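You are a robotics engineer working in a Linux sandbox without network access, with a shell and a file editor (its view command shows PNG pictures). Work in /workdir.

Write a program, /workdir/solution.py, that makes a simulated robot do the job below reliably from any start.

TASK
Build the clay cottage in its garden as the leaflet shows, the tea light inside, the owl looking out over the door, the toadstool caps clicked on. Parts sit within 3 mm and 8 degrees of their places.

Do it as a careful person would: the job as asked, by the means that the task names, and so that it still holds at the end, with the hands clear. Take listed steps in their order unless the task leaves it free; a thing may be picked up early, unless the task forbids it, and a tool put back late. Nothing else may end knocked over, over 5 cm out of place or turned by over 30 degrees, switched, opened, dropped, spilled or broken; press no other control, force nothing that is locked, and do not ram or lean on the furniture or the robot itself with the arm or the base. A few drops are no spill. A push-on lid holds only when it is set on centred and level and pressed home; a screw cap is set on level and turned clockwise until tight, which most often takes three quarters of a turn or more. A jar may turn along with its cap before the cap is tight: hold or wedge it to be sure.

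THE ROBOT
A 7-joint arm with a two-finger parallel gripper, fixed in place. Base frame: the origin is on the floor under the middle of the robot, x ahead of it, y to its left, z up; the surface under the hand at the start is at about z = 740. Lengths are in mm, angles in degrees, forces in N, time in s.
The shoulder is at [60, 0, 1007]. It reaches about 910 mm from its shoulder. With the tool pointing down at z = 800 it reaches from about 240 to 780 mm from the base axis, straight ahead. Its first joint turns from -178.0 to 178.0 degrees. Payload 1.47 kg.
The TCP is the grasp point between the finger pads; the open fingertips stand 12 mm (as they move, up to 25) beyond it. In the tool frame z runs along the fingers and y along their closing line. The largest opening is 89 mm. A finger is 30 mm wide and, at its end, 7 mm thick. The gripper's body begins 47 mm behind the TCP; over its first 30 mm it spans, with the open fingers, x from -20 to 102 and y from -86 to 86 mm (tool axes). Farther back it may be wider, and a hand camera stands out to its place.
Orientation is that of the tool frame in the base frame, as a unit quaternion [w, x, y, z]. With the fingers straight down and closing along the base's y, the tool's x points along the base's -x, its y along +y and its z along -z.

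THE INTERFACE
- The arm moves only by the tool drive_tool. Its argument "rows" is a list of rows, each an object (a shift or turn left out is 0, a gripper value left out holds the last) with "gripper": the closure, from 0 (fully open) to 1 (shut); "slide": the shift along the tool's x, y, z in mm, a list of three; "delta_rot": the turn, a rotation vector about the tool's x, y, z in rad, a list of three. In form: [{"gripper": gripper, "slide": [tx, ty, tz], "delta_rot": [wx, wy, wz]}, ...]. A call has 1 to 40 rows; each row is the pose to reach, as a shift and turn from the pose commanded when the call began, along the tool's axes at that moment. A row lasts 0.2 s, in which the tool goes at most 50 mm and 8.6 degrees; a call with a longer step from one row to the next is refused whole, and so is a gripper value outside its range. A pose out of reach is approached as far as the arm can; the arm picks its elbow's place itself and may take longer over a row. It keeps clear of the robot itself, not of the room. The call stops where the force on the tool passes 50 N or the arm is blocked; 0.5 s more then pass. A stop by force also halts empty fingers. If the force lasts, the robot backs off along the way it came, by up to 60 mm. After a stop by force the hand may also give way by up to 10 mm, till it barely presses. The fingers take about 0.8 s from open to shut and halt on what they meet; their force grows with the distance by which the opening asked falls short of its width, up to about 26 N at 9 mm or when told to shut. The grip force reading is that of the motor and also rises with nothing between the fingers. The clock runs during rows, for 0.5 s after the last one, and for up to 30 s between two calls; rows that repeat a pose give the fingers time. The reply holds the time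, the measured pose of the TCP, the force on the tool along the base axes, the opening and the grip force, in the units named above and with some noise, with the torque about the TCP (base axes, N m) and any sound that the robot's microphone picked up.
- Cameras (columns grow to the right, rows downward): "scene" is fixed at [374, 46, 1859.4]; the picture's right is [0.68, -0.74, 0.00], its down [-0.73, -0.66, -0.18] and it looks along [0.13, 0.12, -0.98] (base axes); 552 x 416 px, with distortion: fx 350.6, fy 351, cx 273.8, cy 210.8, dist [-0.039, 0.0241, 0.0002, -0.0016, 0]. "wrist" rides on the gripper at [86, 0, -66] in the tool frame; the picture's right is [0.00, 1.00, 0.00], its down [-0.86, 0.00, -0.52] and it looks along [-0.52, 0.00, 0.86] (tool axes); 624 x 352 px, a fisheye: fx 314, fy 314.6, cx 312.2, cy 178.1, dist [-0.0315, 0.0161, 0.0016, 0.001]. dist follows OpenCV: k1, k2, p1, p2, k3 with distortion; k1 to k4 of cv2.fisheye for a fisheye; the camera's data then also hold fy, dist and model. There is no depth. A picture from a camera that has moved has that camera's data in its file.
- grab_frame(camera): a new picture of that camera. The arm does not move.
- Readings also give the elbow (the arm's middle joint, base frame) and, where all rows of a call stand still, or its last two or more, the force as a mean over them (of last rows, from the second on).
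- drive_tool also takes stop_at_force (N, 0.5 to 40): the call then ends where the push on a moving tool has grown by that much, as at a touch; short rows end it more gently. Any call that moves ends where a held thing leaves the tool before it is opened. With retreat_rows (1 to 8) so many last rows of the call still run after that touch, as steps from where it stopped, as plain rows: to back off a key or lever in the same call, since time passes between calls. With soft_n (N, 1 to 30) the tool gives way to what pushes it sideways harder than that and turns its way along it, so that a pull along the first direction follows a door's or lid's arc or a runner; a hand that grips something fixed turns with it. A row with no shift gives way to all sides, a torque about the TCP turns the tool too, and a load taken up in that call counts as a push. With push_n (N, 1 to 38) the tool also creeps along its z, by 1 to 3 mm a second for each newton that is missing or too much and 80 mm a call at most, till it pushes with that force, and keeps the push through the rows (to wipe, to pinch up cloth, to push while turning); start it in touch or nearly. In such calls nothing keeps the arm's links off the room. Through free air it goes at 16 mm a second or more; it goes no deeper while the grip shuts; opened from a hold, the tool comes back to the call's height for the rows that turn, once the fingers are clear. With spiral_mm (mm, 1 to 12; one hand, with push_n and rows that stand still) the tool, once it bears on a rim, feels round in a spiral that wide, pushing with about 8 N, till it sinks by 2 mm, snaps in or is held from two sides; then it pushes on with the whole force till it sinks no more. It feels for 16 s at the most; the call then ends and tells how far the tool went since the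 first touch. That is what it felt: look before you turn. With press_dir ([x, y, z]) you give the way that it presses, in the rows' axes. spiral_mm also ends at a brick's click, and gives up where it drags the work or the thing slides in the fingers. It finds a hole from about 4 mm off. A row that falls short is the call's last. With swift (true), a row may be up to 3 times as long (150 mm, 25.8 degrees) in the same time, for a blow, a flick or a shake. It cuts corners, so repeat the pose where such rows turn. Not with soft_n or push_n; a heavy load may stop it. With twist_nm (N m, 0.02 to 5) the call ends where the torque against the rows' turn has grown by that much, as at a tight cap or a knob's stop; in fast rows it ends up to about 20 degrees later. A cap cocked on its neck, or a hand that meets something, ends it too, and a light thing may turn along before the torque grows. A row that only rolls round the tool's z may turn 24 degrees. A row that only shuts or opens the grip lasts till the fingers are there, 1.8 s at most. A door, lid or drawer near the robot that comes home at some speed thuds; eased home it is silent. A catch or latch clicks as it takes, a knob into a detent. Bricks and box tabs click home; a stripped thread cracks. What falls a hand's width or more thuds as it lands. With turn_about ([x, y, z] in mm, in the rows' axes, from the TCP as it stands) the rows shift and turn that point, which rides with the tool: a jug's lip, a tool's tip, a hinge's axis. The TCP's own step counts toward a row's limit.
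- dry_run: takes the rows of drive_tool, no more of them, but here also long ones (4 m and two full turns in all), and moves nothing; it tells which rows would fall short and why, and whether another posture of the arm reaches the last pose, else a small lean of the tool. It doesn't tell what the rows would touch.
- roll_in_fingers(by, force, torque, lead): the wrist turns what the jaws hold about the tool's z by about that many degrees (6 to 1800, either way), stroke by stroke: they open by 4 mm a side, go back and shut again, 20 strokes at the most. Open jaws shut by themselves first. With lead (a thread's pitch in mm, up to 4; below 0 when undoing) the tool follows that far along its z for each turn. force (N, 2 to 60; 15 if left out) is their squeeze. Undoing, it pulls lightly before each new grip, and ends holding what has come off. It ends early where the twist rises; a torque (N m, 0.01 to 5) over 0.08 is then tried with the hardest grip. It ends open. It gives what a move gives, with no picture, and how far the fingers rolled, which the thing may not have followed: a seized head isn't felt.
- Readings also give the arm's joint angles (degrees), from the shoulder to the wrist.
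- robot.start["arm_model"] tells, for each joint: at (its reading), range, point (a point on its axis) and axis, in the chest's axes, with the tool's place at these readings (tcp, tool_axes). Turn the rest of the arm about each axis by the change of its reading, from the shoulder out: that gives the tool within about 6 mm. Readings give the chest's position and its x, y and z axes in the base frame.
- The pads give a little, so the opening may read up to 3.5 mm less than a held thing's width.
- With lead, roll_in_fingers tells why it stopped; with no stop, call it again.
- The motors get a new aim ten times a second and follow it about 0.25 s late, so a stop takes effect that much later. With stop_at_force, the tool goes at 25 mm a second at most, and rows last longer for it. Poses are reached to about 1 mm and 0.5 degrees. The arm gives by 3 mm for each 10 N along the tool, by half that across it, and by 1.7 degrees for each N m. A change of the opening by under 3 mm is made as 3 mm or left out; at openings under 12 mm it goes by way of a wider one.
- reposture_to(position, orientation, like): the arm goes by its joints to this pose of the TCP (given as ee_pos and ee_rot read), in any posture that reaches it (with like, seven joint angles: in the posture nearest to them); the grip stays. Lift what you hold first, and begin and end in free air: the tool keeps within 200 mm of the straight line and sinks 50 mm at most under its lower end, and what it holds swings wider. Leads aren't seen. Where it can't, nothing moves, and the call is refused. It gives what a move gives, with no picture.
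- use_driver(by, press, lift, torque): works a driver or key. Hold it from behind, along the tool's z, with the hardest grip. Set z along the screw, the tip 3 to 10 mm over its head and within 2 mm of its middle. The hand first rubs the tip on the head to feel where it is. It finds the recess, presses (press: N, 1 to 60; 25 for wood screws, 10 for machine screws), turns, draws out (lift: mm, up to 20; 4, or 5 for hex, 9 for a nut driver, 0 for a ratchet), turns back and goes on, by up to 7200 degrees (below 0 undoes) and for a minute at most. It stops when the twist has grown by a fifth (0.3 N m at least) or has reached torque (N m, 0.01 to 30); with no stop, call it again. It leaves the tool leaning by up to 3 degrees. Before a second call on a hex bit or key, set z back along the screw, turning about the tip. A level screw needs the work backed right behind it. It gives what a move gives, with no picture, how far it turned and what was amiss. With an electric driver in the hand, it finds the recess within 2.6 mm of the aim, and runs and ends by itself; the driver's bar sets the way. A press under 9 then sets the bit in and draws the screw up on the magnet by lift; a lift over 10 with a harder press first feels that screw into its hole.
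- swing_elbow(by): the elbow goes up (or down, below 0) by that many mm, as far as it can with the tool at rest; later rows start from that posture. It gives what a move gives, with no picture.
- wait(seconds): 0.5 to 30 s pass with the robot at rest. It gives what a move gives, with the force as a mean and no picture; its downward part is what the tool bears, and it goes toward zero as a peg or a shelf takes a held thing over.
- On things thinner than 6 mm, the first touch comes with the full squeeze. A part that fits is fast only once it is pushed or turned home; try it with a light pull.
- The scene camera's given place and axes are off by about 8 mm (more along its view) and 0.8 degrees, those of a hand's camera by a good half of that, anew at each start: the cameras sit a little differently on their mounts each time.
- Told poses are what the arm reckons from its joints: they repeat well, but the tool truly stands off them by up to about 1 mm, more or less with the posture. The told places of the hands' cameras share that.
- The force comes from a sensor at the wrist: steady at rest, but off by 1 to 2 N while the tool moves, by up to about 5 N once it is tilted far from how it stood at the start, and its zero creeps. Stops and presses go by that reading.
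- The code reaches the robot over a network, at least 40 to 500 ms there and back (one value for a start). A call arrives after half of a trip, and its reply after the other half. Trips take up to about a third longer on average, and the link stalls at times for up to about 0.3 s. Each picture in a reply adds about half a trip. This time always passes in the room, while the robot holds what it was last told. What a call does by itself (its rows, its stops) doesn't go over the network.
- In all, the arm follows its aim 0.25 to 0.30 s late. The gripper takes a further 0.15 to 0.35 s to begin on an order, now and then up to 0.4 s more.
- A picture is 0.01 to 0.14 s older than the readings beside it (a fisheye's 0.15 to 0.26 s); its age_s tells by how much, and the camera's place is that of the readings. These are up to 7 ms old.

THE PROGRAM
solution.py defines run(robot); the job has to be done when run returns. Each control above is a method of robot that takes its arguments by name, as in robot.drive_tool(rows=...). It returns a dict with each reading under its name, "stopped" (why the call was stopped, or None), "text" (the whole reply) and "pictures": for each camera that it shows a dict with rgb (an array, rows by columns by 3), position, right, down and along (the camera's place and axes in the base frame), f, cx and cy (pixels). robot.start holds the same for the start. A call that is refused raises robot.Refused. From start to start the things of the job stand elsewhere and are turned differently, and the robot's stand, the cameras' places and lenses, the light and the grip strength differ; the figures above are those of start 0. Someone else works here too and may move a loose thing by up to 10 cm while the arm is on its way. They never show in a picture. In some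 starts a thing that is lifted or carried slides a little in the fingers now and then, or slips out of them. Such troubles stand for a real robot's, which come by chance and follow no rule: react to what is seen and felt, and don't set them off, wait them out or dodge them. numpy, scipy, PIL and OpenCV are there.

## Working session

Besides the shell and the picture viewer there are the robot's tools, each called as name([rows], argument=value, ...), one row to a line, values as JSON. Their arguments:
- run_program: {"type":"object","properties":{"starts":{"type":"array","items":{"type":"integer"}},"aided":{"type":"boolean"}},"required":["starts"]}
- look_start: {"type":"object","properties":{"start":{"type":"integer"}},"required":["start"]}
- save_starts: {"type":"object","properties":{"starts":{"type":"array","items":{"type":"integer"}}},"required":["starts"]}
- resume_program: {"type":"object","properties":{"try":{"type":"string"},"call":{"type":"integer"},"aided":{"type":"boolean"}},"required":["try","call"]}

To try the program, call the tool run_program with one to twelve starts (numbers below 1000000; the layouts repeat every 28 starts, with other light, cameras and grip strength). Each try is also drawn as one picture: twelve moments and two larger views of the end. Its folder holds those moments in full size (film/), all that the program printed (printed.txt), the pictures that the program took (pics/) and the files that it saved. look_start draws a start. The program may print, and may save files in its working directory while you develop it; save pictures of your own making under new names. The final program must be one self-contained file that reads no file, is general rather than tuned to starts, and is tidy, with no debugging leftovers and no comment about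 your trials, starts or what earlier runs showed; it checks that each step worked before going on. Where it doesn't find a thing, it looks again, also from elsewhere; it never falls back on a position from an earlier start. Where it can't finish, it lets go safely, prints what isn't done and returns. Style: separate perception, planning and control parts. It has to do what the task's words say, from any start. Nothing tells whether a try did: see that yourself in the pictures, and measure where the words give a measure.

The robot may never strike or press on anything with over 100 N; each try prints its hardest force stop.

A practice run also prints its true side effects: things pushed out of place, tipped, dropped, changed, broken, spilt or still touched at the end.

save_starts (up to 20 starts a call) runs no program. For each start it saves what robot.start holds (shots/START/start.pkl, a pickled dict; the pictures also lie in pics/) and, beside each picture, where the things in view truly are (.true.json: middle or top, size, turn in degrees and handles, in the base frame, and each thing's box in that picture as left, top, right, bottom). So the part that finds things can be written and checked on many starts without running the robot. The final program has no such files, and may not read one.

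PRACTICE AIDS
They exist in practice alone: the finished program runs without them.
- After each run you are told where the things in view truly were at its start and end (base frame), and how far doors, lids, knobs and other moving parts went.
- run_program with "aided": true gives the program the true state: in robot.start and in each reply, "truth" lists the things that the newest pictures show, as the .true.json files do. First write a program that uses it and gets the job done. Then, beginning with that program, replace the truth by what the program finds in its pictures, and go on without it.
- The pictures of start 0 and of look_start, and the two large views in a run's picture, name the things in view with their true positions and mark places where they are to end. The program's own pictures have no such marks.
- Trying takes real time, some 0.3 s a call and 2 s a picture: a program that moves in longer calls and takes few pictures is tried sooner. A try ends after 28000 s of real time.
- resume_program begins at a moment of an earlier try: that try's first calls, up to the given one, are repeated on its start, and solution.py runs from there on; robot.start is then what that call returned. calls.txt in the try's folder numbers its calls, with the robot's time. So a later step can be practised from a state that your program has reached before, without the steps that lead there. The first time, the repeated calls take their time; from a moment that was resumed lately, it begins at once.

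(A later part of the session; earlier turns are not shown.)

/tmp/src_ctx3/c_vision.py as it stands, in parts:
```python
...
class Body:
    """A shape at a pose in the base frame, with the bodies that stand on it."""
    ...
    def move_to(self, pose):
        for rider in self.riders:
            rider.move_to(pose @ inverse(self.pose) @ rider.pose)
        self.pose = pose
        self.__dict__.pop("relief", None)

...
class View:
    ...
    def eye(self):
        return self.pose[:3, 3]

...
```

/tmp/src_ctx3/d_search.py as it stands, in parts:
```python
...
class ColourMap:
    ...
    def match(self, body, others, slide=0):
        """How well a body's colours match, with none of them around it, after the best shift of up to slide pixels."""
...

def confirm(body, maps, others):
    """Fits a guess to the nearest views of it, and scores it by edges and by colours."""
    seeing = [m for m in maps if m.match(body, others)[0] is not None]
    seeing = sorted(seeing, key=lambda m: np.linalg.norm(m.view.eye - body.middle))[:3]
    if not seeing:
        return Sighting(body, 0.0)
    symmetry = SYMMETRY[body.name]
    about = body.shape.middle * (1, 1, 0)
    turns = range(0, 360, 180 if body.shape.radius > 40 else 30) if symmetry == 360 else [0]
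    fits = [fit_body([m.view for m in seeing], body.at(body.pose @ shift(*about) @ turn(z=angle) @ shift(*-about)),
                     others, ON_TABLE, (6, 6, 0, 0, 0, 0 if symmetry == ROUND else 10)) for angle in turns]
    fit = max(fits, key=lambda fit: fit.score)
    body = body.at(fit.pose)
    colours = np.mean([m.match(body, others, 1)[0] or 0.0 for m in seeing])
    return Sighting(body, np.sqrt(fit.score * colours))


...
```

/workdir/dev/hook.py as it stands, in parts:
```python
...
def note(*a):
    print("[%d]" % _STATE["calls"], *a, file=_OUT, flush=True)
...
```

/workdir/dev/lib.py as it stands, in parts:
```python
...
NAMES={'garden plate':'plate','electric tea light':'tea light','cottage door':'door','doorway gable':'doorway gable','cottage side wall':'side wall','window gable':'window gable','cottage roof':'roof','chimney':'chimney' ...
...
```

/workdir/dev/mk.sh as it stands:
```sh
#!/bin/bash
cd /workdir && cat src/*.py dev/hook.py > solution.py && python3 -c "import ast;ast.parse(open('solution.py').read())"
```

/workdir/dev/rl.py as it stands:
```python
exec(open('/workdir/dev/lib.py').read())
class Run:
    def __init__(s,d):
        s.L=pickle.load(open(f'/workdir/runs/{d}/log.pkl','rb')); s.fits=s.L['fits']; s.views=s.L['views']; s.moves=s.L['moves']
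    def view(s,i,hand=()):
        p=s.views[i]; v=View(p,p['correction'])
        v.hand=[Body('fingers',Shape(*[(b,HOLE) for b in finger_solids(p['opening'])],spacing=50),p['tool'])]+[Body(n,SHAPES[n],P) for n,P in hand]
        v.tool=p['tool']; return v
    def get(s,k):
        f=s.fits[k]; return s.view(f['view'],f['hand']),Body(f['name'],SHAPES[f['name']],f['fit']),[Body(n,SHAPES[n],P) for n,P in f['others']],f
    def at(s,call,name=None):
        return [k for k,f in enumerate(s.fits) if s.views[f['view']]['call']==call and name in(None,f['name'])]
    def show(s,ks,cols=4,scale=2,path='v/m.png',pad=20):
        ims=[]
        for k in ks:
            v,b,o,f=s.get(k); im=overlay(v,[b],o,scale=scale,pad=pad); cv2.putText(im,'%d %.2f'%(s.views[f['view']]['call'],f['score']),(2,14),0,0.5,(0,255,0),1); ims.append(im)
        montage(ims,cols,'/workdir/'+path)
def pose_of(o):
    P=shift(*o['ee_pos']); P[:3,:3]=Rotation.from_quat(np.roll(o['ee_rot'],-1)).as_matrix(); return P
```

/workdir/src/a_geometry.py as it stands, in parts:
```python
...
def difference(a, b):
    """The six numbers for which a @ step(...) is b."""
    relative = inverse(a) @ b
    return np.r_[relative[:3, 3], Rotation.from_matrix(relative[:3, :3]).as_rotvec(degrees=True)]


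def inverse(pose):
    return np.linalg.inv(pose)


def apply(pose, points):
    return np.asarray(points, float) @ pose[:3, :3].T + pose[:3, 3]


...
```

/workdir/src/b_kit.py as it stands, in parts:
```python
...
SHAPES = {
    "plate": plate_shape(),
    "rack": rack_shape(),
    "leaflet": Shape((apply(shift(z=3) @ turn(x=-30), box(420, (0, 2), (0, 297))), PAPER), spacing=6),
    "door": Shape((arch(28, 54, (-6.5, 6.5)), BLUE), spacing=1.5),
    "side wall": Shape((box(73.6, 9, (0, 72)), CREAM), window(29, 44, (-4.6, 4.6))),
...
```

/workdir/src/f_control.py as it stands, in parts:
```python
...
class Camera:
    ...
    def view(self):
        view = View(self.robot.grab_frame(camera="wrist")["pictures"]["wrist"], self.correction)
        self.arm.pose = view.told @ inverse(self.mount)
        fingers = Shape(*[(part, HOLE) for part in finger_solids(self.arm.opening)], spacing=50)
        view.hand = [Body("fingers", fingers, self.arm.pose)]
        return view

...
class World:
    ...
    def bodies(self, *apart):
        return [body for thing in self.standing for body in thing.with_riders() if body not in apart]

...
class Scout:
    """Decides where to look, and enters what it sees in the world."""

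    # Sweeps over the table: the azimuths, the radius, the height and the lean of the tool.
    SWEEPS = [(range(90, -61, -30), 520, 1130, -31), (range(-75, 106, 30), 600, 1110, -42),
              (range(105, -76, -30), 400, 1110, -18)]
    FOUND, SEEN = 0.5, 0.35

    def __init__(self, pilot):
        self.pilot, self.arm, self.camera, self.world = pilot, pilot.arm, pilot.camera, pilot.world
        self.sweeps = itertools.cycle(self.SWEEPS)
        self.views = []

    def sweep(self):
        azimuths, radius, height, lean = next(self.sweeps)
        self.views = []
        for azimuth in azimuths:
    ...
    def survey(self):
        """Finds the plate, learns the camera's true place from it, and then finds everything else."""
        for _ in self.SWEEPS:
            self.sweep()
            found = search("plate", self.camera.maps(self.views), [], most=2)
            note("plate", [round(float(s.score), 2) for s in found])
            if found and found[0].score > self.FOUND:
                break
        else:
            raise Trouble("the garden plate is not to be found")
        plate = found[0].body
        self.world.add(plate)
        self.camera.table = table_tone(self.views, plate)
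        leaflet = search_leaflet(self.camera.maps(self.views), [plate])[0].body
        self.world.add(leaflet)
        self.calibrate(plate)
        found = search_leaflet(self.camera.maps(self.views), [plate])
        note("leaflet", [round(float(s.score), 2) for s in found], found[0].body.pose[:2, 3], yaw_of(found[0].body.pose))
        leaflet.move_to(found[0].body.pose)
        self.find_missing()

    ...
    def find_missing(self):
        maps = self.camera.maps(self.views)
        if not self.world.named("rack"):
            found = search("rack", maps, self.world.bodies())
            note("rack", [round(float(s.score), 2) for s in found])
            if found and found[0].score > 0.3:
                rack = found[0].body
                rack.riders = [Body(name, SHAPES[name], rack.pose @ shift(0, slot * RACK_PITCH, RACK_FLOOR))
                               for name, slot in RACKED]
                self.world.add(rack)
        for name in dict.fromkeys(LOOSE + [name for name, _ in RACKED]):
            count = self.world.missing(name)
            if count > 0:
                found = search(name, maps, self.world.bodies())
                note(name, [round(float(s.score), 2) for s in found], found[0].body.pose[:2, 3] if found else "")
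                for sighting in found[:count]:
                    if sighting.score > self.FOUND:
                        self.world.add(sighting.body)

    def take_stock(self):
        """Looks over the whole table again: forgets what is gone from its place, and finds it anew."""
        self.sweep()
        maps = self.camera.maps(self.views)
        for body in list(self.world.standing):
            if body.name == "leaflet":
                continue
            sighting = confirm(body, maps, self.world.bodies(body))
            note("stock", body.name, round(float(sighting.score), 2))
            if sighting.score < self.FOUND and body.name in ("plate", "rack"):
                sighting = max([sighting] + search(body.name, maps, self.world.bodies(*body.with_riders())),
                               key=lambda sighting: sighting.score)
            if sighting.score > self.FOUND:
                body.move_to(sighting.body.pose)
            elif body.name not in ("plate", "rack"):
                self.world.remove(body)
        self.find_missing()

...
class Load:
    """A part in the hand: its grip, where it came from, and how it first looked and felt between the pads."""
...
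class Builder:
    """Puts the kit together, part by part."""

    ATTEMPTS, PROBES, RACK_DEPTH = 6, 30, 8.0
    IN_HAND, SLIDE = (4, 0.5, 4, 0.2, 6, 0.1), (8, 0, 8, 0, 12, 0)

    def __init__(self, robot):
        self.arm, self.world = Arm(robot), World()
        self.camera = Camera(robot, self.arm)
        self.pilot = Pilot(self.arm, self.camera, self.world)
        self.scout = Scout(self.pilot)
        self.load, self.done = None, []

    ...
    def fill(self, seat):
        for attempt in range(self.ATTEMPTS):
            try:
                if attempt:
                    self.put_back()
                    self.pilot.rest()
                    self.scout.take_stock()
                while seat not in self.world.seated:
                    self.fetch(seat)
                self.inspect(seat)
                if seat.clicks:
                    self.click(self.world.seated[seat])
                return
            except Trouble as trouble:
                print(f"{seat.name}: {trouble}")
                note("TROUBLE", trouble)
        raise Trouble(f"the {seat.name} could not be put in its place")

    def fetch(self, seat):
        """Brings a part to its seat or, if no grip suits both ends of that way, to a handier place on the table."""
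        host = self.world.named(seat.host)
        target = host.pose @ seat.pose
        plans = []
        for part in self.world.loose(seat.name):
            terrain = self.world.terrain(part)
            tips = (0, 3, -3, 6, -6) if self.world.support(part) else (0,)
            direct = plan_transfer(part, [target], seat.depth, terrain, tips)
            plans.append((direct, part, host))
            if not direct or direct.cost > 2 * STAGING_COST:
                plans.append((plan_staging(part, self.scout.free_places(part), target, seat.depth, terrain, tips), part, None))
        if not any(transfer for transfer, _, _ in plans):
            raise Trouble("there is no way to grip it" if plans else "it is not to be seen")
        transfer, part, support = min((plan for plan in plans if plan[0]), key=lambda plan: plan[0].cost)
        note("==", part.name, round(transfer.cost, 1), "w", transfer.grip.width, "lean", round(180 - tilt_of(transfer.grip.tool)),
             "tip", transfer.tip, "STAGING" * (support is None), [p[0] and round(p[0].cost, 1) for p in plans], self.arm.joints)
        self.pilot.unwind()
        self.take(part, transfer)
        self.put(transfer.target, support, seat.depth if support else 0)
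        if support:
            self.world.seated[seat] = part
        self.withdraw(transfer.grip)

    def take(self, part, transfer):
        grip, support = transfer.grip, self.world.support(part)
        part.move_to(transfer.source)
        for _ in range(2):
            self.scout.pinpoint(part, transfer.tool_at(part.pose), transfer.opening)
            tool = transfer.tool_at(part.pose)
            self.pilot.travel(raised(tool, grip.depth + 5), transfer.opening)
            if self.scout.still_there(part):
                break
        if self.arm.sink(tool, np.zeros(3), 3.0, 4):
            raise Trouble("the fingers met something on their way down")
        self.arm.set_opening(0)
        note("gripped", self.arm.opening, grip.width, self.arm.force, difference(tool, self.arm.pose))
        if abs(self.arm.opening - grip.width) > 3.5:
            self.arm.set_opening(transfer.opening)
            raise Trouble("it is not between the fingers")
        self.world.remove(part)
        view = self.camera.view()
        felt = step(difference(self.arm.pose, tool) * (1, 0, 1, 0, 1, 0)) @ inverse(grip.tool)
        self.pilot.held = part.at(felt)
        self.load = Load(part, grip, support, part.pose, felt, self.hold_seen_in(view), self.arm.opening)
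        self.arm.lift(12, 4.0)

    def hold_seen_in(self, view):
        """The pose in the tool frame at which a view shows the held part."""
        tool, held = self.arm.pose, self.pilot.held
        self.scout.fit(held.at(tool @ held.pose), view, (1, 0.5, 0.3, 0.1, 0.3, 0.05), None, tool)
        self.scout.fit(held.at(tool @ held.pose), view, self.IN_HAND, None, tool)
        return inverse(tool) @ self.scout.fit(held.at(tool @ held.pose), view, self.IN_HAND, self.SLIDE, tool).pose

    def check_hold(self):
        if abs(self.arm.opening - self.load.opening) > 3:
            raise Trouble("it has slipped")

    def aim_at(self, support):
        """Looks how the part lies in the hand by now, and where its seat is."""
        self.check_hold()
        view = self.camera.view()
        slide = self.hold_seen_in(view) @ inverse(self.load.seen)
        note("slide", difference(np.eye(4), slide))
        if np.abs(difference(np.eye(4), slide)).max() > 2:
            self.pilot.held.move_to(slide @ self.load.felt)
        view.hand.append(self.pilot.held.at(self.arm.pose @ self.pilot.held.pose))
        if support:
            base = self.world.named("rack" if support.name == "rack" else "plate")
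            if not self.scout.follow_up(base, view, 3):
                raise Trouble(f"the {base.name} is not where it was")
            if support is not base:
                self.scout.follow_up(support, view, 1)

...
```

View /workdir/runs/016_start119/film.png

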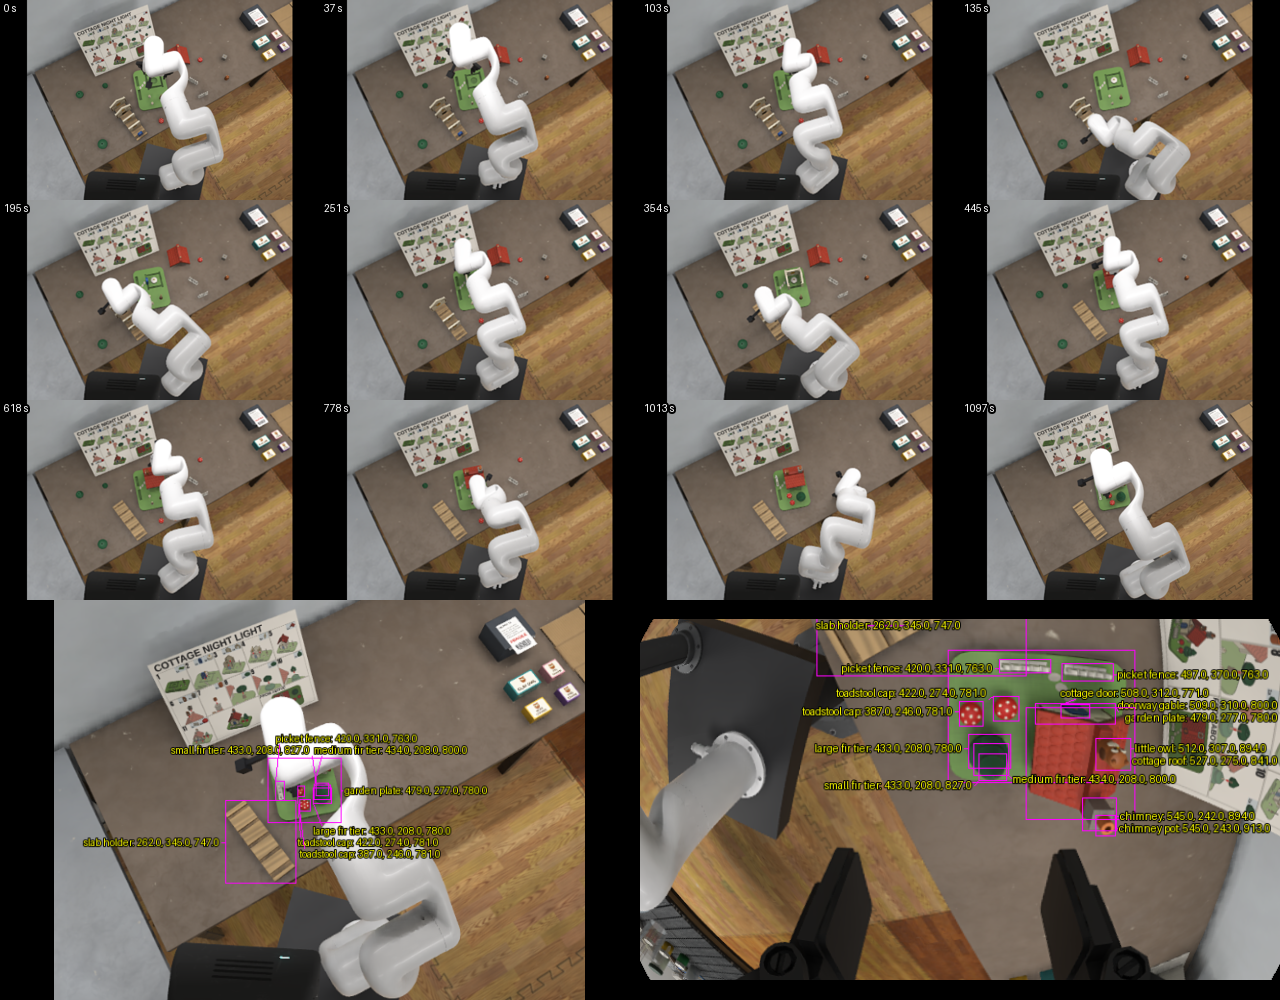

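```bash
cd /workdir && cat runs/016_start119/notes.txt | cut -c1-170 | tail -n +231 | grep -v "  fit" ; echo; grep -v "  fit" runs/016_start120/notes.txt | cut -c1-150 | grep -v "slide\|gripped"
```

```text
[317] == large tier 0.8 w 54 lean 3 tip 0  [np.float64(0.8)] [18.7, 9.5, 8.5, 104.6, -1.6, 66.1, 1.0]
[325] gripped 53.6 54 [ 0.3 -0.1  0.4] [-0.07 -0.18 -0.18 -0.1   0.08 -0.23]
[331] slide [-0.36  0.04 -0.05  0.02  0.79 -0.  ]
[334] lower [0. 0. 0.] [ 0.01  0.38  0.23 -0.06 -0.11 -0.16] [ 0.1 -0.3  0.4] stopped in row 20 
[339] == medium tier 2.1 w 44 lean 8 tip 0  [np.float64(2.1)] [17.3, 1.5, 11.6, 135.9, -2.9, 40.2, -145.6]
[348] gripped 43.3 44 [0.8 0.  0. ] [-0.38  0.35 -0.25  0.13  0.11 -0.05]
[354] slide [ 0.12  0.06 -0.19 -0.    0.34 -0.  ]
[356] lower [0. 0. 0.] [-0.07 -0.24  0.63 -0.01  0.17  0.06] [ 0.7 -0.1  0.3] stopped in row 40 
[361] == small tier 1.3 w 32 lean 0 tip 0  [np.float64(1.3)] [33.6, -5.8, 0.5, 142.6, -10.4, 38.5, 60.0]
[370] gripped 31.2 32 [ 0.3 -0.1  0.1] [-0.31  0.36 -0.14 -0.08 -0.08  0.09]
[376] slide [-0.07 -0.    0.05  0.01  0.13  0.  ]
[378] lower [0. 0. 0.] [ 0.08 -0.11  0.52 -0.15  0.05  0.12] [0.3 0.  0.8] stopped in row 19 
[383] == cap 4.0 w 30 lean 0 tip 0  [np.float64(4.0), np.float64(4.0)] [16.4, -3.7, 10.5, 133.3, 0.9, 50.5, -75.7]
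[391] gripped 29.6 30 [ 0.4 -0.1  0.4] [-0.05  0.36  0.18  0.01 -0.11 -0.1 ]
[397] slide [-0.1   0.14  0.16 -0.01 -0.17  0.  ]
[399] lower [0. 0. 0.] [-0.05 -0.39  2.27 -0.03  0.08  0.25] [0.7 0.3 0.3] stopped in row 13 
[409] press 14  [0.1 0.8 2. ] [ 0.98  0.85 -0.74 -0.32  0.2  -0.17] stopped in row 23: the force on the tool changed by as much as was asked; the commanded pose now lies 
[411] press 26 snap [ 0.  -0.3  1.4] [ 0.91  0.97  0.26  0.14 -0.04 -0.17] stopped in row 17: the force on the tool passed its limit at 50 N (the readings are from after 
[412] == cap 2.4 w 30 lean 8 tip 0  [np.float64(2.4)] [37.2, 10.8, -0.1, 130.8, 0.1, 38.3, -35.1]
[421] gripped 29.6 30 [ 1.1 -0.2  0. ] [ 0.58  0.35  0.25  0.05  0.12 -0.36]
[427] slide [ 0.16 -0.    0.06  0.   -0.49  0.  ]
[429] lower [0. 0. 0.] [ 0.39 -0.25  1.45  0.02 -0.1   0.28] [0.2 0.1 0.7] stopped in row 15 
[439] press 14 snap [0.4 0.  0.4] [ 1.3  -0.24  0.09  0.34 -0.02  0.05] stopped in row 23: the force on the tool changed by as much as was asked; the commanded pose now l
[440] == fence 3.2 w 57.2 lean 16 tip 0  [np.float64(3.2), np.float64(3.5)] [30.5, 3.4, 6.5, 140.6, -0.2, 35.9, 10.2]
[449] gripped 57.4 57.2 [0.1 0.3 0.6] [-0.09 -0.18  0.02  0.17  0.11  0.14]
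[455] slide [-0.16  0.47  1.05 -0.02 -1.55  0.  ]
[457] lower [0. 0. 0.] [-0.06  0.18  0.62 -0.14  0.04 -0.23] [ 0.3 -0.1  1.1] stopped in row 19 
[462] == fence 1.3 w 57.2 lean 0 tip 0  [np.float64(1.3)] [35.8, 32.2, 13.6, 93.5, -24.6, 63.2, -56.4]
[471] gripped 57.4 57.2 [0.6 0.1 0.3] [ 0.53 -0.    0.48  0.29 -0.12  0.16]
[477] slide [-2.07  0.32  2.77  0.05  0.16 -0.02]
[479] lower [0. 0. 0.] [ 0.3   0.32  7.37 -0.2   0.06  0.09] [ 0.5 -0.1  0.7] stopped in row 13 
[481] lower [-0.2 -0.2  0. ] [-0.65 -0.21  7.47 -0.2   0.06  0.09] [ 0.5 -0.2  0.7] stopped in row 7: 
[483] lower [ 0.2 -0.4  0. ] [ 0.16 -0.39  7.47 -0.2   0.06  0.09] [0.4 0.  0.5] stopped in row 8: 
[485] lower [-0.4  0.6  0. ] [-0.78  1.53  6.97 -0.2   0.06  0.24] [ 0.8 -0.4  0.4] stopped in row 8: 
[487] lower [-0.4  0.4  0. ] [-0.69  0.37  7.17 -0.2   0.06  0.09] [ 0.4 -0.1  0.6] stopped in row 7: 
[489] lower [ 0.8 -0.2  0. ] [ 1.32 -0.09  7.47 -0.2   0.06  0.09] [0.5 0.  0.4] stopped in row 8: 
[491] lower [-0.2 -0.8  0. ] [-0.25 -0.75  7.17 -0.2   0.06  0.09] [0.5 0.1 0.7] stopped in row 8: 
[493] lower [0.2 0.8 0. ] [-0.33  0.64  7.17 -0.2   0.06  0.09] [0.4 0.  1. ] stopped in row 9: 
[495] lower [ 0.2  0.  -0.5] [ 0.1  -0.35  7.07 -0.2   0.06 -0.42] [0.7 0.1 0.6] stopped in row 9: 
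[497] lower [0.6 0.8 0. ] [ 0.34  0.41  7.17 -0.2   0.06  0.09] [ 0.2 -0.1  0.7] stopped in row 9: 
[499] lower [ 0.8 -0.8  0. ] [ 0.96 -1.03  7.17 -0.2   0.06  0.09] [0.4 0.  0.6] stopped in row 9: 
[501] lower [0.6 1.  0. ] [ 0.11  0.41  7.07 -0.2   0.06  0.19] [0.5 0.  0.5] stopped in row 9: 
[503] lower [0.6 1.  0. ] [ 0.09  0.56  6.97 -0.24 -0.09  0.24] [ 0.2 -0.3  0.9] stopped in row 9: 
[505] lower [0.4 1.2 0. ] [-0.13  1.87 -3.01  0.02 -0.07 -0.07] [ 1.  -0.7  0.3] stopped in row 18 
[512] cpu 63 s

[13] plate [0.53]
[28] calibration [ 6.19  1.72  9.68 -0.04  0.28 -0.1 ] [490.82 504.98 739.99] 114.04126177402838
[28] leaflet [0.92, 0.13, 0.04] [608.03 599.92] -45.43155686147596
[28] rack [0.48, 0.07]
[28] roof [0.84] [620.77 256.6 ]
[28] large tier [0.87, 0.45, 0.42, 0.38, 0.25, 0.22] [330.17 715.9 ]
[28] medium tier [0.84, 0.44, 0.42, 0.34, 0.33, 0.2] [ 61.09 645.25]
[28] small tier [0.74, 0.37, 0.37, 0.37, 0.3, 0.21] [313.85 429.86]
[28] tea light [0.69, 0.32, 0.28, 0.24, 0.23, 0.23] [404.26 348.92]
[28] fence [0.62, 0.61, 0.26, 0.14, 0.07, 0.0] [745.84 321.58]
[28] cap [0.77, 0.75] [564.07 129.55]
[28] owl [0.65, 0.31, 0.27, 0.14, 0.13, 0.11] [367.93 294.25]
[28] chimney pot [0.8, 0.3, 0.27, 0.27, 0.13, 0.0] [660.08 394.06]
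[28] chimney [0.62, 0.31, 0.31, 0.3, 0.18] [730.77  65.15]
[28] == tea light 0.0 w 37 lean 0 tip 0  [np.float64(0.0)] [84.8, 57.2, -68.5, 69.9, 51.9, 84.1, 103.4]
[46] lower [0. 0. 0.] [ 0.06 -0.35  0.14  0.2   0.07 -0.07] [ 0.1 -0.3  0.6] stopped in row 19 
[51] == door 1.3 w 13 lean 0 tip 0  [np.float64(1.3)] [48.7, 34.6, -2.3, 91.1, 1.4, 54.4, -8.1]
[68] lower [0. 0. 0.] [-0.57 -0.18 -0.7  -0.09  0.15  0.06] [0.  0.  0.7] stopped in row 21 
[73] == doorway gable 0.4 w 9 lean 0 tip 0  [np.float64(0.4)] [42.3, 45.8, 5.3, 69.7, -7.1, 65.8, -65.2]
[90] lower [0. 0. 0.] [ 0.09 -0.71  1.26 -0.07 -0.    0.21] [ 0.1 -0.2  0.6] stopped in row 24 
[95] == window gable 0.3 w 9 lean 0 tip 0  [np.float64(0.3)] [57.6, 42.6, -20.3, 66.5, 14.3, 73.1, 103.8]
[111] lower [0. 0. 0.] [ 0.18  0.71 10.53  0.13 -0.29 -0.23] [ 0.2 -0.3  0.5] stopped in row 9: 
[113] lower [0. 0. 0.] [-0.17  0.23 10.23  0.07 -0.19 -0.23] [-0.1 -0.5  0.9] stopped in row 8: 
[115] lower [ 0.2 -0.2  0. ] [-1.07  0.24  0.63  0.04  0.06 -0.23] [-0.5  0.4  0.3] stopped in row 18 
[120] == side wall 0.6 w 9 lean 3 tip 0  [np.float64(0.6), np.float64(0.6)] [38.2, 26.3, 13.4, 90.9, -6.7, 63.5, -60.8]
[138] lower [0. 0. 0.] [-0.34  0.25  0.87  0.05  0.05  0.14] [-0.6 -0.9  1.3] stopped in row 13 
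[143] == side wall 0.6 w 9 lean 3 tip 0  [np.float64(0.6)] [42.5, 28.1, 1.9, 95.1, -2.3, 54.1, 21.1]
[162] lower [0. 0. 0.] [-0.16 -0.01  0.92 -0.16  0.07  0.21] [ 0.1 -0.2  0.9] stopped in row 13 
[167] == roof 0.2 w 15.6 lean 0 tip 0  [np.float64(0.2)] [47.8, 34.3, 4.3, 85.4, -4.5, 57.6, 29.3]
[183] lower [0. 0. 0.] [-0.08 -0.15  0.12 -0.2   0.04  0.03] [-0.2  0.2  0.2] stopped in row 20 
[188] == owl 1.3 w 21.4 lean 0 tip 0  [np.float64(1.3)] [41.9, 34.9, 7.0, 67.8, -4.1, 77.4, 24.5]
[203] lower [0. 0. 0.] [ 0.32 -0.29  0.23 -0.04  0.08  0.22] [ 0.1 -0.4  1. ] stopped in row 20 
[208] == chimney 0.1 w 26 lean 0 tip 0  [np.float64(0.1)] [35.3, 39.5, 15.4, 62.4, -10.0, 79.3, -65.1]
[223] lower [0. 0. 0.] [-0.34 -0.36 -0.07  0.21  0.18  0.24] [ 0.2 -0.4  0.5] stopped in row 20 
[228] == chimney pot 4.0 w 16 lean 8 tip 0  [np.float64(4.0)] [45.4, 20.6, 4.3, 90.3, -1.7, 69.2, 25.8]
[243] lower [0. 0. 0.] [-0.28 -0.19 -0.51  0.07 -0.34 -0.21] [-0.1 -0.8  1.4] stopped in row 19 
[248] == large tier 2.9 w 54 lean 16 tip 0  [np.float64(2.9)] [36.9, 10.2, 11.5, 107.3, -1.3, 53.2, -5.7]
[265] lower [0. 0. 0.] [-0.04  0.46  0.44 -0.02  0.07 -0.01] [-0.5 -0.9  1.1] stopped in row 20 
[270] == medium tier 1.0 w 44 lean 0 tip 0  [np.float64(1.0)] [27.8, 46.6, 33.1, 80.0, -9.4, 55.3, -72.7]
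[287] lower [0. 0. 0.] [-0.44  0.14  0.29 -0.03 -0.06 -0.07] [ 0.  -0.6  1.1] stopped in row 40 
[292] == small tier 1.0 w 32 lean 0 tip 0  [np.float64(1.0)] [47.2, 40.3, 13.8, 76.6, -9.8, 64.2, 8.1]
[309] lower [0. 0. 0.] [ 0.03 -0.55  6.61 -0.05 -0.14 -0.04] [-0.1 -0.7  0.5] stopped in row 14 
[311] lower [0.  0.2 0. ] [ 0.17  0.78  6.61 -0.05 -0.14 -0.04] [-0.2 -0.6  0.6] stopped in row 8: 
[313] lower [0. 0. 0.] [-0.38  0.01  6.91 -0.05 -0.14 -0.04] [-0.4 -0.9  1. ] stopped in row 9: 
[315] lower [0.4 0.  0. ] [ 0.29 -0.24  6.71 -0.05 -0.14 -0.04] [-0.3 -1.   0.5] stopped in row 8: 
[317] lower [-0.6  0.6  0. ] [-1.01  1.04  6.71 -0.05 -0.14 -0.04] [-0.3 -0.7  1. ] stopped in row 9: 
[319] lower [0.8 0.2 0. ] [ 0.24  0.34  6.61 -0.05 -0.14 -0.04] [-0.3 -0.6  0.7] stopped in row 9: 
[321] lower [-0.8 -0.6  0. ] [-1.3  -0.74  6.7  -0.1   0.01 -0.04] [-0.5 -0.7  1.2] stopped in row 10 
[323] lower [1.  0.2 0. ] [ 0.59 -0.11  6.6  -0.1   0.01 -0.04] [-0.3 -0.5  1.2] stopped in row 10 
[325] lower [-1.   0.2  0. ] [-1.2   0.32  6.4  -0.1   0.01 -0.04] [-0.2 -0.5  0.5] stopped in row 10 
[327] lower [-0.4  0.6  0. ] [-0.89  0.92  6.6  -0.1   0.01 -0.04] [-0.2 -0.5  0. ] stopped in row 11 
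[329] lower [1.  0.6 0. ] [ 0.5   0.19  6.3  -0.1   0.01 -0.04] [-0.2 -0.6  1.3] stopped in row 11 
[331] lower [ 0.6 -1.   0. ] [ 0.24 -0.99  6.4  -0.1   0.01 -0.04] [-0.2 -0.8  0.6] stopped in row 11 
[333] lower [-0.6 -0.6  0. ] [-0.82 -0.89  6.2  -0.1   0.01 -0.04] [-0.2 -0.5  0.7] stopped in row 11 
[335] lower [ 1.2 -0.6  0. ] [ 0.92 -0.74  6.2  -0.1   0.01 -0.04] [-0.3 -0.5  0.6] stopped in row 11 
[337] lower [1.  0.8 0. ] [ 0.35  1.07  6.3  -0.1   0.01 -0.04] [-0.4 -0.5  0.8] stopped in row 11 
[339] lower [1.4 0.2 0. ] [ 0.8   0.54  6.18 -0.    0.22 -0.04] [-0.2 -0.5  0.4] stopped in row 12 
[341] lower [-0.6  0.   0. ] [-0.99  0.11  6.28 -0.    0.22 -0.04] [-0.2 -0.5  1. ] stopped in row 12 
[343] lower [1.4 0.  0. ] [ 1.35 -0.27  6.09 -0.15  0.17 -0.04] [-0.1 -0.2  0.5] stopped in row 12 
[345] lower [-0.2 -1.6  0. ] [-0.64 -1.4   6.1  -0.21  0.07 -0.04] [-0.2 -0.6  0.5] stopped in row 11 
[347] lower [-0.2  1.6  0. ] [-0.73  1.18  6.28 -0.31  0.37 -0.04] [-0.2 -0.6  0.4] stopped in row 12 
[349] lower [1.6 0.6 0. ] [ 1.47  0.25  6.2   0.05  0.06 -0.04] [-0.4 -0.4  0.1] stopped in row 12 
[351] lower [-0.4  0.2  0. ] [-0.95 -0.14  6.1   0.05  0.06 -0.04] [-0.2 -0.6  0.8] stopped in row 12 
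[353] lower [-0.4  0.2  0. ] [-0.98  0.58  5.89  0.05  0.06 -0.04] [-0.3 -0.5  0.2] stopped in row 12 
[355] lower [-0.4  0.2  0. ] [-1.04  0.14  5.78  0.05  0.32 -0.04] [-0.4 -0.4  0.5] stopped in row 12 
[357] lower [ 0.4 -1.6  0. ] [-0.17 -1.84  6.09 -0.05  0.12 -0.14] [-0.2 -0.5  0.3] stopped in row 11 
[359] lower [-0.4  0.2  0. ] [-0.42  0.2   5.79 -0.05  0.12 -0.14] [-0.3 -0.8  0.9] stopped in row 11 
[361] lower [1.2 1.2 0. ] [ 0.65  0.99  5.76 -0.1   0.53 -0.04] [-0.4 -0.6  0.4] stopped in row 12 
[363] lower [ 0.8 -1.6  0. ] [ 0.58 -1.14  5.78 -0.1   0.27 -0.14] [-0.5 -0.8  0.7] stopped in row 11 
[365] lower [0.2 1.8 0. ] [-0.53  1.65  5.9  -0.36  0.02 -0.14] [-0.2 -0.4  0.7] stopped in row 11 
[367] lower [1.4 1.2 0. ] [ 1.22  1.18  5.88  0.15  0.27 -0.14] [-0.5 -0.7  0.7] stopped in row 11 
[367] TROUBLE it does not go in
[374] lower [0. 0. 0.] [-0.15  0.31 -3.19  0.14 -0.03  0.08] [-0.4 -0.6  0.4] stopped in row 13 
[392] stock plate 0.86
[392] stock rack 0.87
[392] stock fence 0.65
[392] stock fence 0.57
[392] stock cap 0.78
[392] stock cap 0.8
[392] stock small tier 0.76
[392] == small tier 1.0 w 32 lean 0 tip 0  [np.float64(1.0)] [72.2, -4.6, 32.1, 116.4, 5.0, 25.8, -3.6]
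[408] lower [0. 0. 0.] [-0.24  0.07 -0.24  0.06  0.23  0.16] [-0.4 -0.3  0.6] stopped in row 21 
[417] == cap 2.5 w 30 lean 0 tip 0  [np.float64(2.5), np.float64(2.6)] [57.7, 39.6, 0.2, 72.2, 0.0, 68.0, 53.7]
[433] lower [0. 0. 0.] [ 0.05  0.38  1.26 -0.16 -0.12 -0.16] [-0.3 -0.7  0.8] stopped in row 16 
[448] press 14  [-0.7 -0.9  1.3] [ 1.09 -0.22 -0.8   0.2   0.31 -0.16] stopped in row 26: the force on the tool changed by as much as was asked; the c
[450] press 26 snap [-6.6 -8.3 21.8] [ 1.89 -0.31  0.7  -0.01  0.46 -0.16] None
[451] == cap 2.1 w 30 lean 8 tip 0  [np.float64(2.1)] [53.8, 60.7, -2.6, 49.6, 2.4, 69.2, -2.5]
[468] lower [0. 0. 0.] [-0.51 -0.16  2.06 -0.17 -0.2  -0.08] [-0.2 -0.3  1. ] stopped in row 14 
[478] press 14  [-0.3 -1.   1.9] [ 0.47 -0.21 -0.73 -0.06  0.16 -0.1 ] stopped in row 26: the force on the tool changed by as much as was asked; the c
[480] press 26 snap [-0.8 -1.   1.6] [ 0.72 -0.28  0.62  0.05  0.47 -0.25] stopped in row 25: the force on the tool changed by as much as was asked; t
[481] == fence 12.8 w 55.7 lean 0 tip 0  [None, None, np.float64(12.8), None] [61.9, 54.1, -9.9, 63.6, 9.4, 54.5, -2.6]
[498] lower [0. 0. 0.] [ 0.33 -0.51 -0.03 -0.22  0.13  0.49] [-0.1 -0.4  0.8] stopped in row 21 
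[504] == fence 5.2 w 57.2 lean 16 tip 0  [np.float64(5.2)] [49.2, 57.3, -13.7, 50.9, 11.8, 72.8, -6.2]
[521] lower [0. 0. 0.] [ 0.29 -0.46  0.3  -0.09  0.14  0.16] [-0.2 -0.4  0.7] stopped in row 20 
[529] cpu 53 s
```

```bash
cd /workdir && sed -n '/^\[292\]/,/^\[309\]/p' runs/016_start120/notes.txt | cut -c1-150; cat > /tmp/q4.py <<'E'
exec(open('/workdir/dev/rl.py').read())
R=Run('016_start120')
for v in R.views:
    if v['call'] in (302,307,303,301,306):
        print(v['call'],[t for t in v['truth'] if 'small' in t['name']], v['tool'][:3,3])
E
python3 /tmp/q4.py
```

```text
[292]   fit plate [-0.09  0.05  0.08 -0.    0.   -0.01] 0.86 640
[292]   fit medium tier [ 0.22  0.41  0.59  0.1   0.02 -0.  ] 0.43 134
[292]   fit medium tier [ 0.37  0.17  0.   -0.   -0.   -0.  ] 0.4 134
[292] == small tier 1.0 w 32 lean 0 tip 0  [np.float64(1.0)] [47.2, 40.3, 13.8, 76.6, -9.8, 64.2, 8.1]
[296]   fit small tier [ 1.31  0.84 -0.    0.   -0.    0.  ] 0.65 104
[299]   fit small tier [-0.02  0.05 -0.13 -0.   -0.    0.  ] 0.92 127
[301] gripped 32.0 32 [-0.1 -0.5  0.4] [-0.08 -0.34 -0.35  0.16 -0.04  0.18]
[302]   fit small tier [-0.23 -0.32 -0.06 -0.   -0.01 -0.  ] 0.76 101
[302]   fit small tier [-0.02 -0.31 -0.2  -0.   -0.21 -0.  ] 0.75 101
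[302]   fit small tier [ 4.82  0.06 -3.25 -0.02  0.22  0.  ] 0.71 93
[307]   fit small tier [-0.35 -0.35 -0.   -0.   -0.02 -0.  ] 0.82 101
[307]   fit small tier [-0.37 -0.35  0.01 -0.   -0.04 -0.  ] 0.81 101
[307]   fit small tier [-0.38 -0.36  0.02 -0.01 -0.03 -0.  ] 0.83 101
[307] slide [-5.22 -0.42  3.25  0.01 -0.25 -0.  ]
[307]   fit plate [ 0.21 -0.09  0.06 -0.    0.   -0.02] 0.86 697
[309] lower [0. 0. 0.] [ 0.03 -0.55  6.61 -0.05 -0.14 -0.04] [-0.1 -0.7  0.5] stopped in row 14 
302 [{'name': 'small fir tier', 'centre': [314.0, 430.0, 757.0], 'size': [32.0, 32.0, 34.0], 'yaw': -62.0, 'tilt': 0, 'foot_top_z': [740.0, 774.0]}] [313.62 427.33 766.67]
307 [{'name': 'small fir tier', 'centre': [422.0, 553.0, 850.0], 'size': [32.0, 32.0, 34.0], 'yaw': -69.0, 'tilt': 0, 'foot_top_z': [833.0, 867.0]}] [421.62 551.46 859.65]
```

```bash
cd /workdir && python3 - <<'E'
s=open('src/f_control.py').read()
def rep(a,b,cnt=1):
    global s
    assert s.count(a)>=1,a
    s=s.replace(a,b)
# sweeps
rep('''        self.sweeps = itertools.cycle(self.SWEEPS)
        self.views = []

    def sweep(self):
        azimuths, radius, height, lean = next(self.sweeps)
''','''        self.views = []

    def sweep(self, number):
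        azimuths, radius, height, lean = self.SWEEPS[number % len(self.SWEEPS)]
''')
rep('''        for _ in self.SWEEPS:
            self.sweep()
''','''        for number in range(len(self.SWEEPS)):
            self.sweep(number)
''')
rep('''            if found and found[0].score > self.FOUND:
                break
''','''            if found and found[0].score > self.LIKELY:
                break
''')
rep('''    FOUND, SEEN = 0.5, 0.35''','''    LIKELY, FOUND, SEEN = 0.3, 0.5, 0.35''')
rep('''found[0].score > 0.3:''','''found[0].score > self.LIKELY:''')
rep('''    def take_stock(self):
        """Looks over the whole table again: forgets what is gone from its place, and finds it anew."""
        self.sweep()
''','''    def take_stock(self, number):
        """Looks over the table again: forgets what is gone from its place, and finds it anew."""
        self.sweep(number)
''')
rep('''            if body.name == "leaflet":
                continue
''','''            if body.name == "leaflet" or not showing(body, maps, self.world.bodies(body)):
                continue
''')
rep('''self.scout.take_stock()''','''self.scout.take_stock(attempt - 1)''')
rep('''        self.load = Load(part, grip, support, part.pose, felt, self.hold_seen_in(view), self.arm.opening)
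''','''        self.load = Load(part, grip, support, part.pose, felt, self.hold_seen_in(view, felt, self.STILL)[0], self.arm.opening)
''')
a=s.index('    def hold_seen_in'); b=s.index('    def check_hold')
s=s[:a]+'''    def hold_seen_in(self, view, expected, sigmas, spans=None):
        """The pose in the tool frame at which a view shows the held part, and how well it shows it."""
        tool = self.arm.pose
        fit = self.scout.fit(self.pilot.held.at(tool @ expected), view, sigmas, spans, tool)
        return inverse(tool) @ fit.pose, fit.score

'''+s[b:]
rep('''        slide = self.hold_seen_in(view) @ inverse(self.load.seen)
        note("slide", difference(np.eye(4), slide))
        if np.abs(difference(np.eye(4), slide)).max() > 2:
            self.pilot.held.move_to(slide @ self.load.felt)
''','''        _, unmoved = self.hold_seen_in(view, self.load.seen, (0.2, 0.2, 0.1, 0.05, 0.1, 0.05))
        seen, moved = self.hold_seen_in(view, self.load.seen, self.IN_HAND, self.SLIDE)
        slide = seen @ inverse(self.load.seen)
        note("slide", difference(np.eye(4), slide), round(unmoved, 2), round(moved, 2), "APPLIED" * (moved > 1.25 * unmoved + 0.05))
        if moved > 1.25 * unmoved + 0.05:
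            self.pilot.held.move_to(slide @ self.load.felt)
''')
rep('''    IN_HAND, SLIDE = (4, 0.5, 4, 0.2, 6, 0.1), (8, 0, 8, 0, 12, 0)''','''    STILL, IN_HAND, SLIDE = (1, 0.5, 0.3, 0.1, 0.3, 0.05), (1, 0.5, 4, 0.2, 6, 0.1), (0, 0, 10, 0, 12, 0)''')
rep('''[p[0] and round(p[0].cost, 1) for p in plans], self.arm.joints)''','''[p[0] and round(float(p[0].cost), 1) for p in plans])''')
open('src/f_control.py','w').write(s)
s=open('src/d_search.py').read()
rep('''def confirm(body, maps, others):
    """Fits a guess to the nearest views of it, and scores it by edges and by colours."""
    seeing = [m for m in maps if m.match(body, others)[0] is not None]
    seeing = sorted(seeing, key=lambda m: np.linalg.norm(m.view.eye - body.middle))[:3]
''','''def showing(body, maps, others):
    """The maps whose views have a body in sight, nearest first."""
    seeing = [m for m in maps if m.match(body, others)[0] is not None]
    return sorted(seeing, key=lambda m: np.linalg.norm(m.view.eye - body.middle))


def confirm(body, maps, others):
    """Fits a guess to the nearest views of it, and scores it by edges and by colours."""
    seeing = showing(body, maps, others)[:3]
''')
open('src/d_search.py','w').write(s)
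E
cat > dev/sm.py <<'E'
"""Short report of runs: python3 dev/sm.py 017"""
exec(open('/workdir/dev/rl.py').read())
import re,os
def tname(n): return 'cap' if 'cap' in n else NAMES.get(n,n)
for d in sorted(sum([glob.glob(f'/workdir/runs/{a}*') for a in sys.argv[1:]],[])):
    if not os.path.exists(d+'/notes.txt'): continue
    L=open(d+'/notes.txt').read().split('\n'); out=[]; probes=[]; low=[]
    for l in L:
        m=re.match(r'\[(\d+)\] (.*)',l)
        if not m:
            if l.strip(): out.append(l)
            continue
        c,t=m.groups()
        if t.startswith('=='): probes.append(0); cur=t
        if t.startswith('==') and 'STAGING' in t: out.append(l[:70])
        if t.startswith('lower'): probes[-1]+=1
        if 'TROUBLE' in t or 'APPLIED' in t or 'NOT SEEN' in t or 'Traceback' in t: out.append(f'[{c}] {cur[3:13] if probes else ""}: {t[:110]}')
        if t.startswith('press') and 'snap' in t: low.append('p'+t.split()[1]+('!' if 'limit' in t else ''))
        m=re.match(r'([a-z ]+) \[(0\.\d+(?:, [\d.]+)*)\]',t)
        if m and not probes:
            sc=[float(x) for x in m.group(2).split(',')]; n=2 if m.group(1) in('cap','fence') else 1
            if len(sc)<n or sc[n-1]<0.56: low.append(f'{m.group(1)}{sc[:n+1]}')
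    print(os.path.basename(d),'probes',','.join(map(str,probes)),' '.join(low),L[-2][-9:])
    for o in out: print('    ',o)
    R=Run(os.path.basename(d))
    # true slides in the hand
    prev=None
    for k,f in enumerate(R.fits):
        if f['frame'] is None: continue
        v=R.views[f['view']]
        if not v['truth']: continue
        mid=Body(f['name'],SHAPES[f['name']],f['pose']).middle
        T=[t for t in v['truth'] if tname(t['name'])==f['name']]
        if not T: continue
        t=min(T,key=lambda t:np.linalg.norm(np.array(t['centre'])-mid))
        loc=apply(inverse(v['tool']),t['centre'])
        if tuple(f['sigmas'])==(1, 0.5, 0.3, 0.1, 0.3, 0.05): prev=(f['name'],loc,t)
        elif prev and prev[0]==f['name'] and f['spans'] is not None and (np.abs(loc-prev[1]).max()>1.3 or t['tilt']>1):
            print('     true slide',v['call'],f['name'],(loc-prev[1]).round(1),'tilt',t['tilt'])
E
dev/mk.sh
```

```text
(no output)
```

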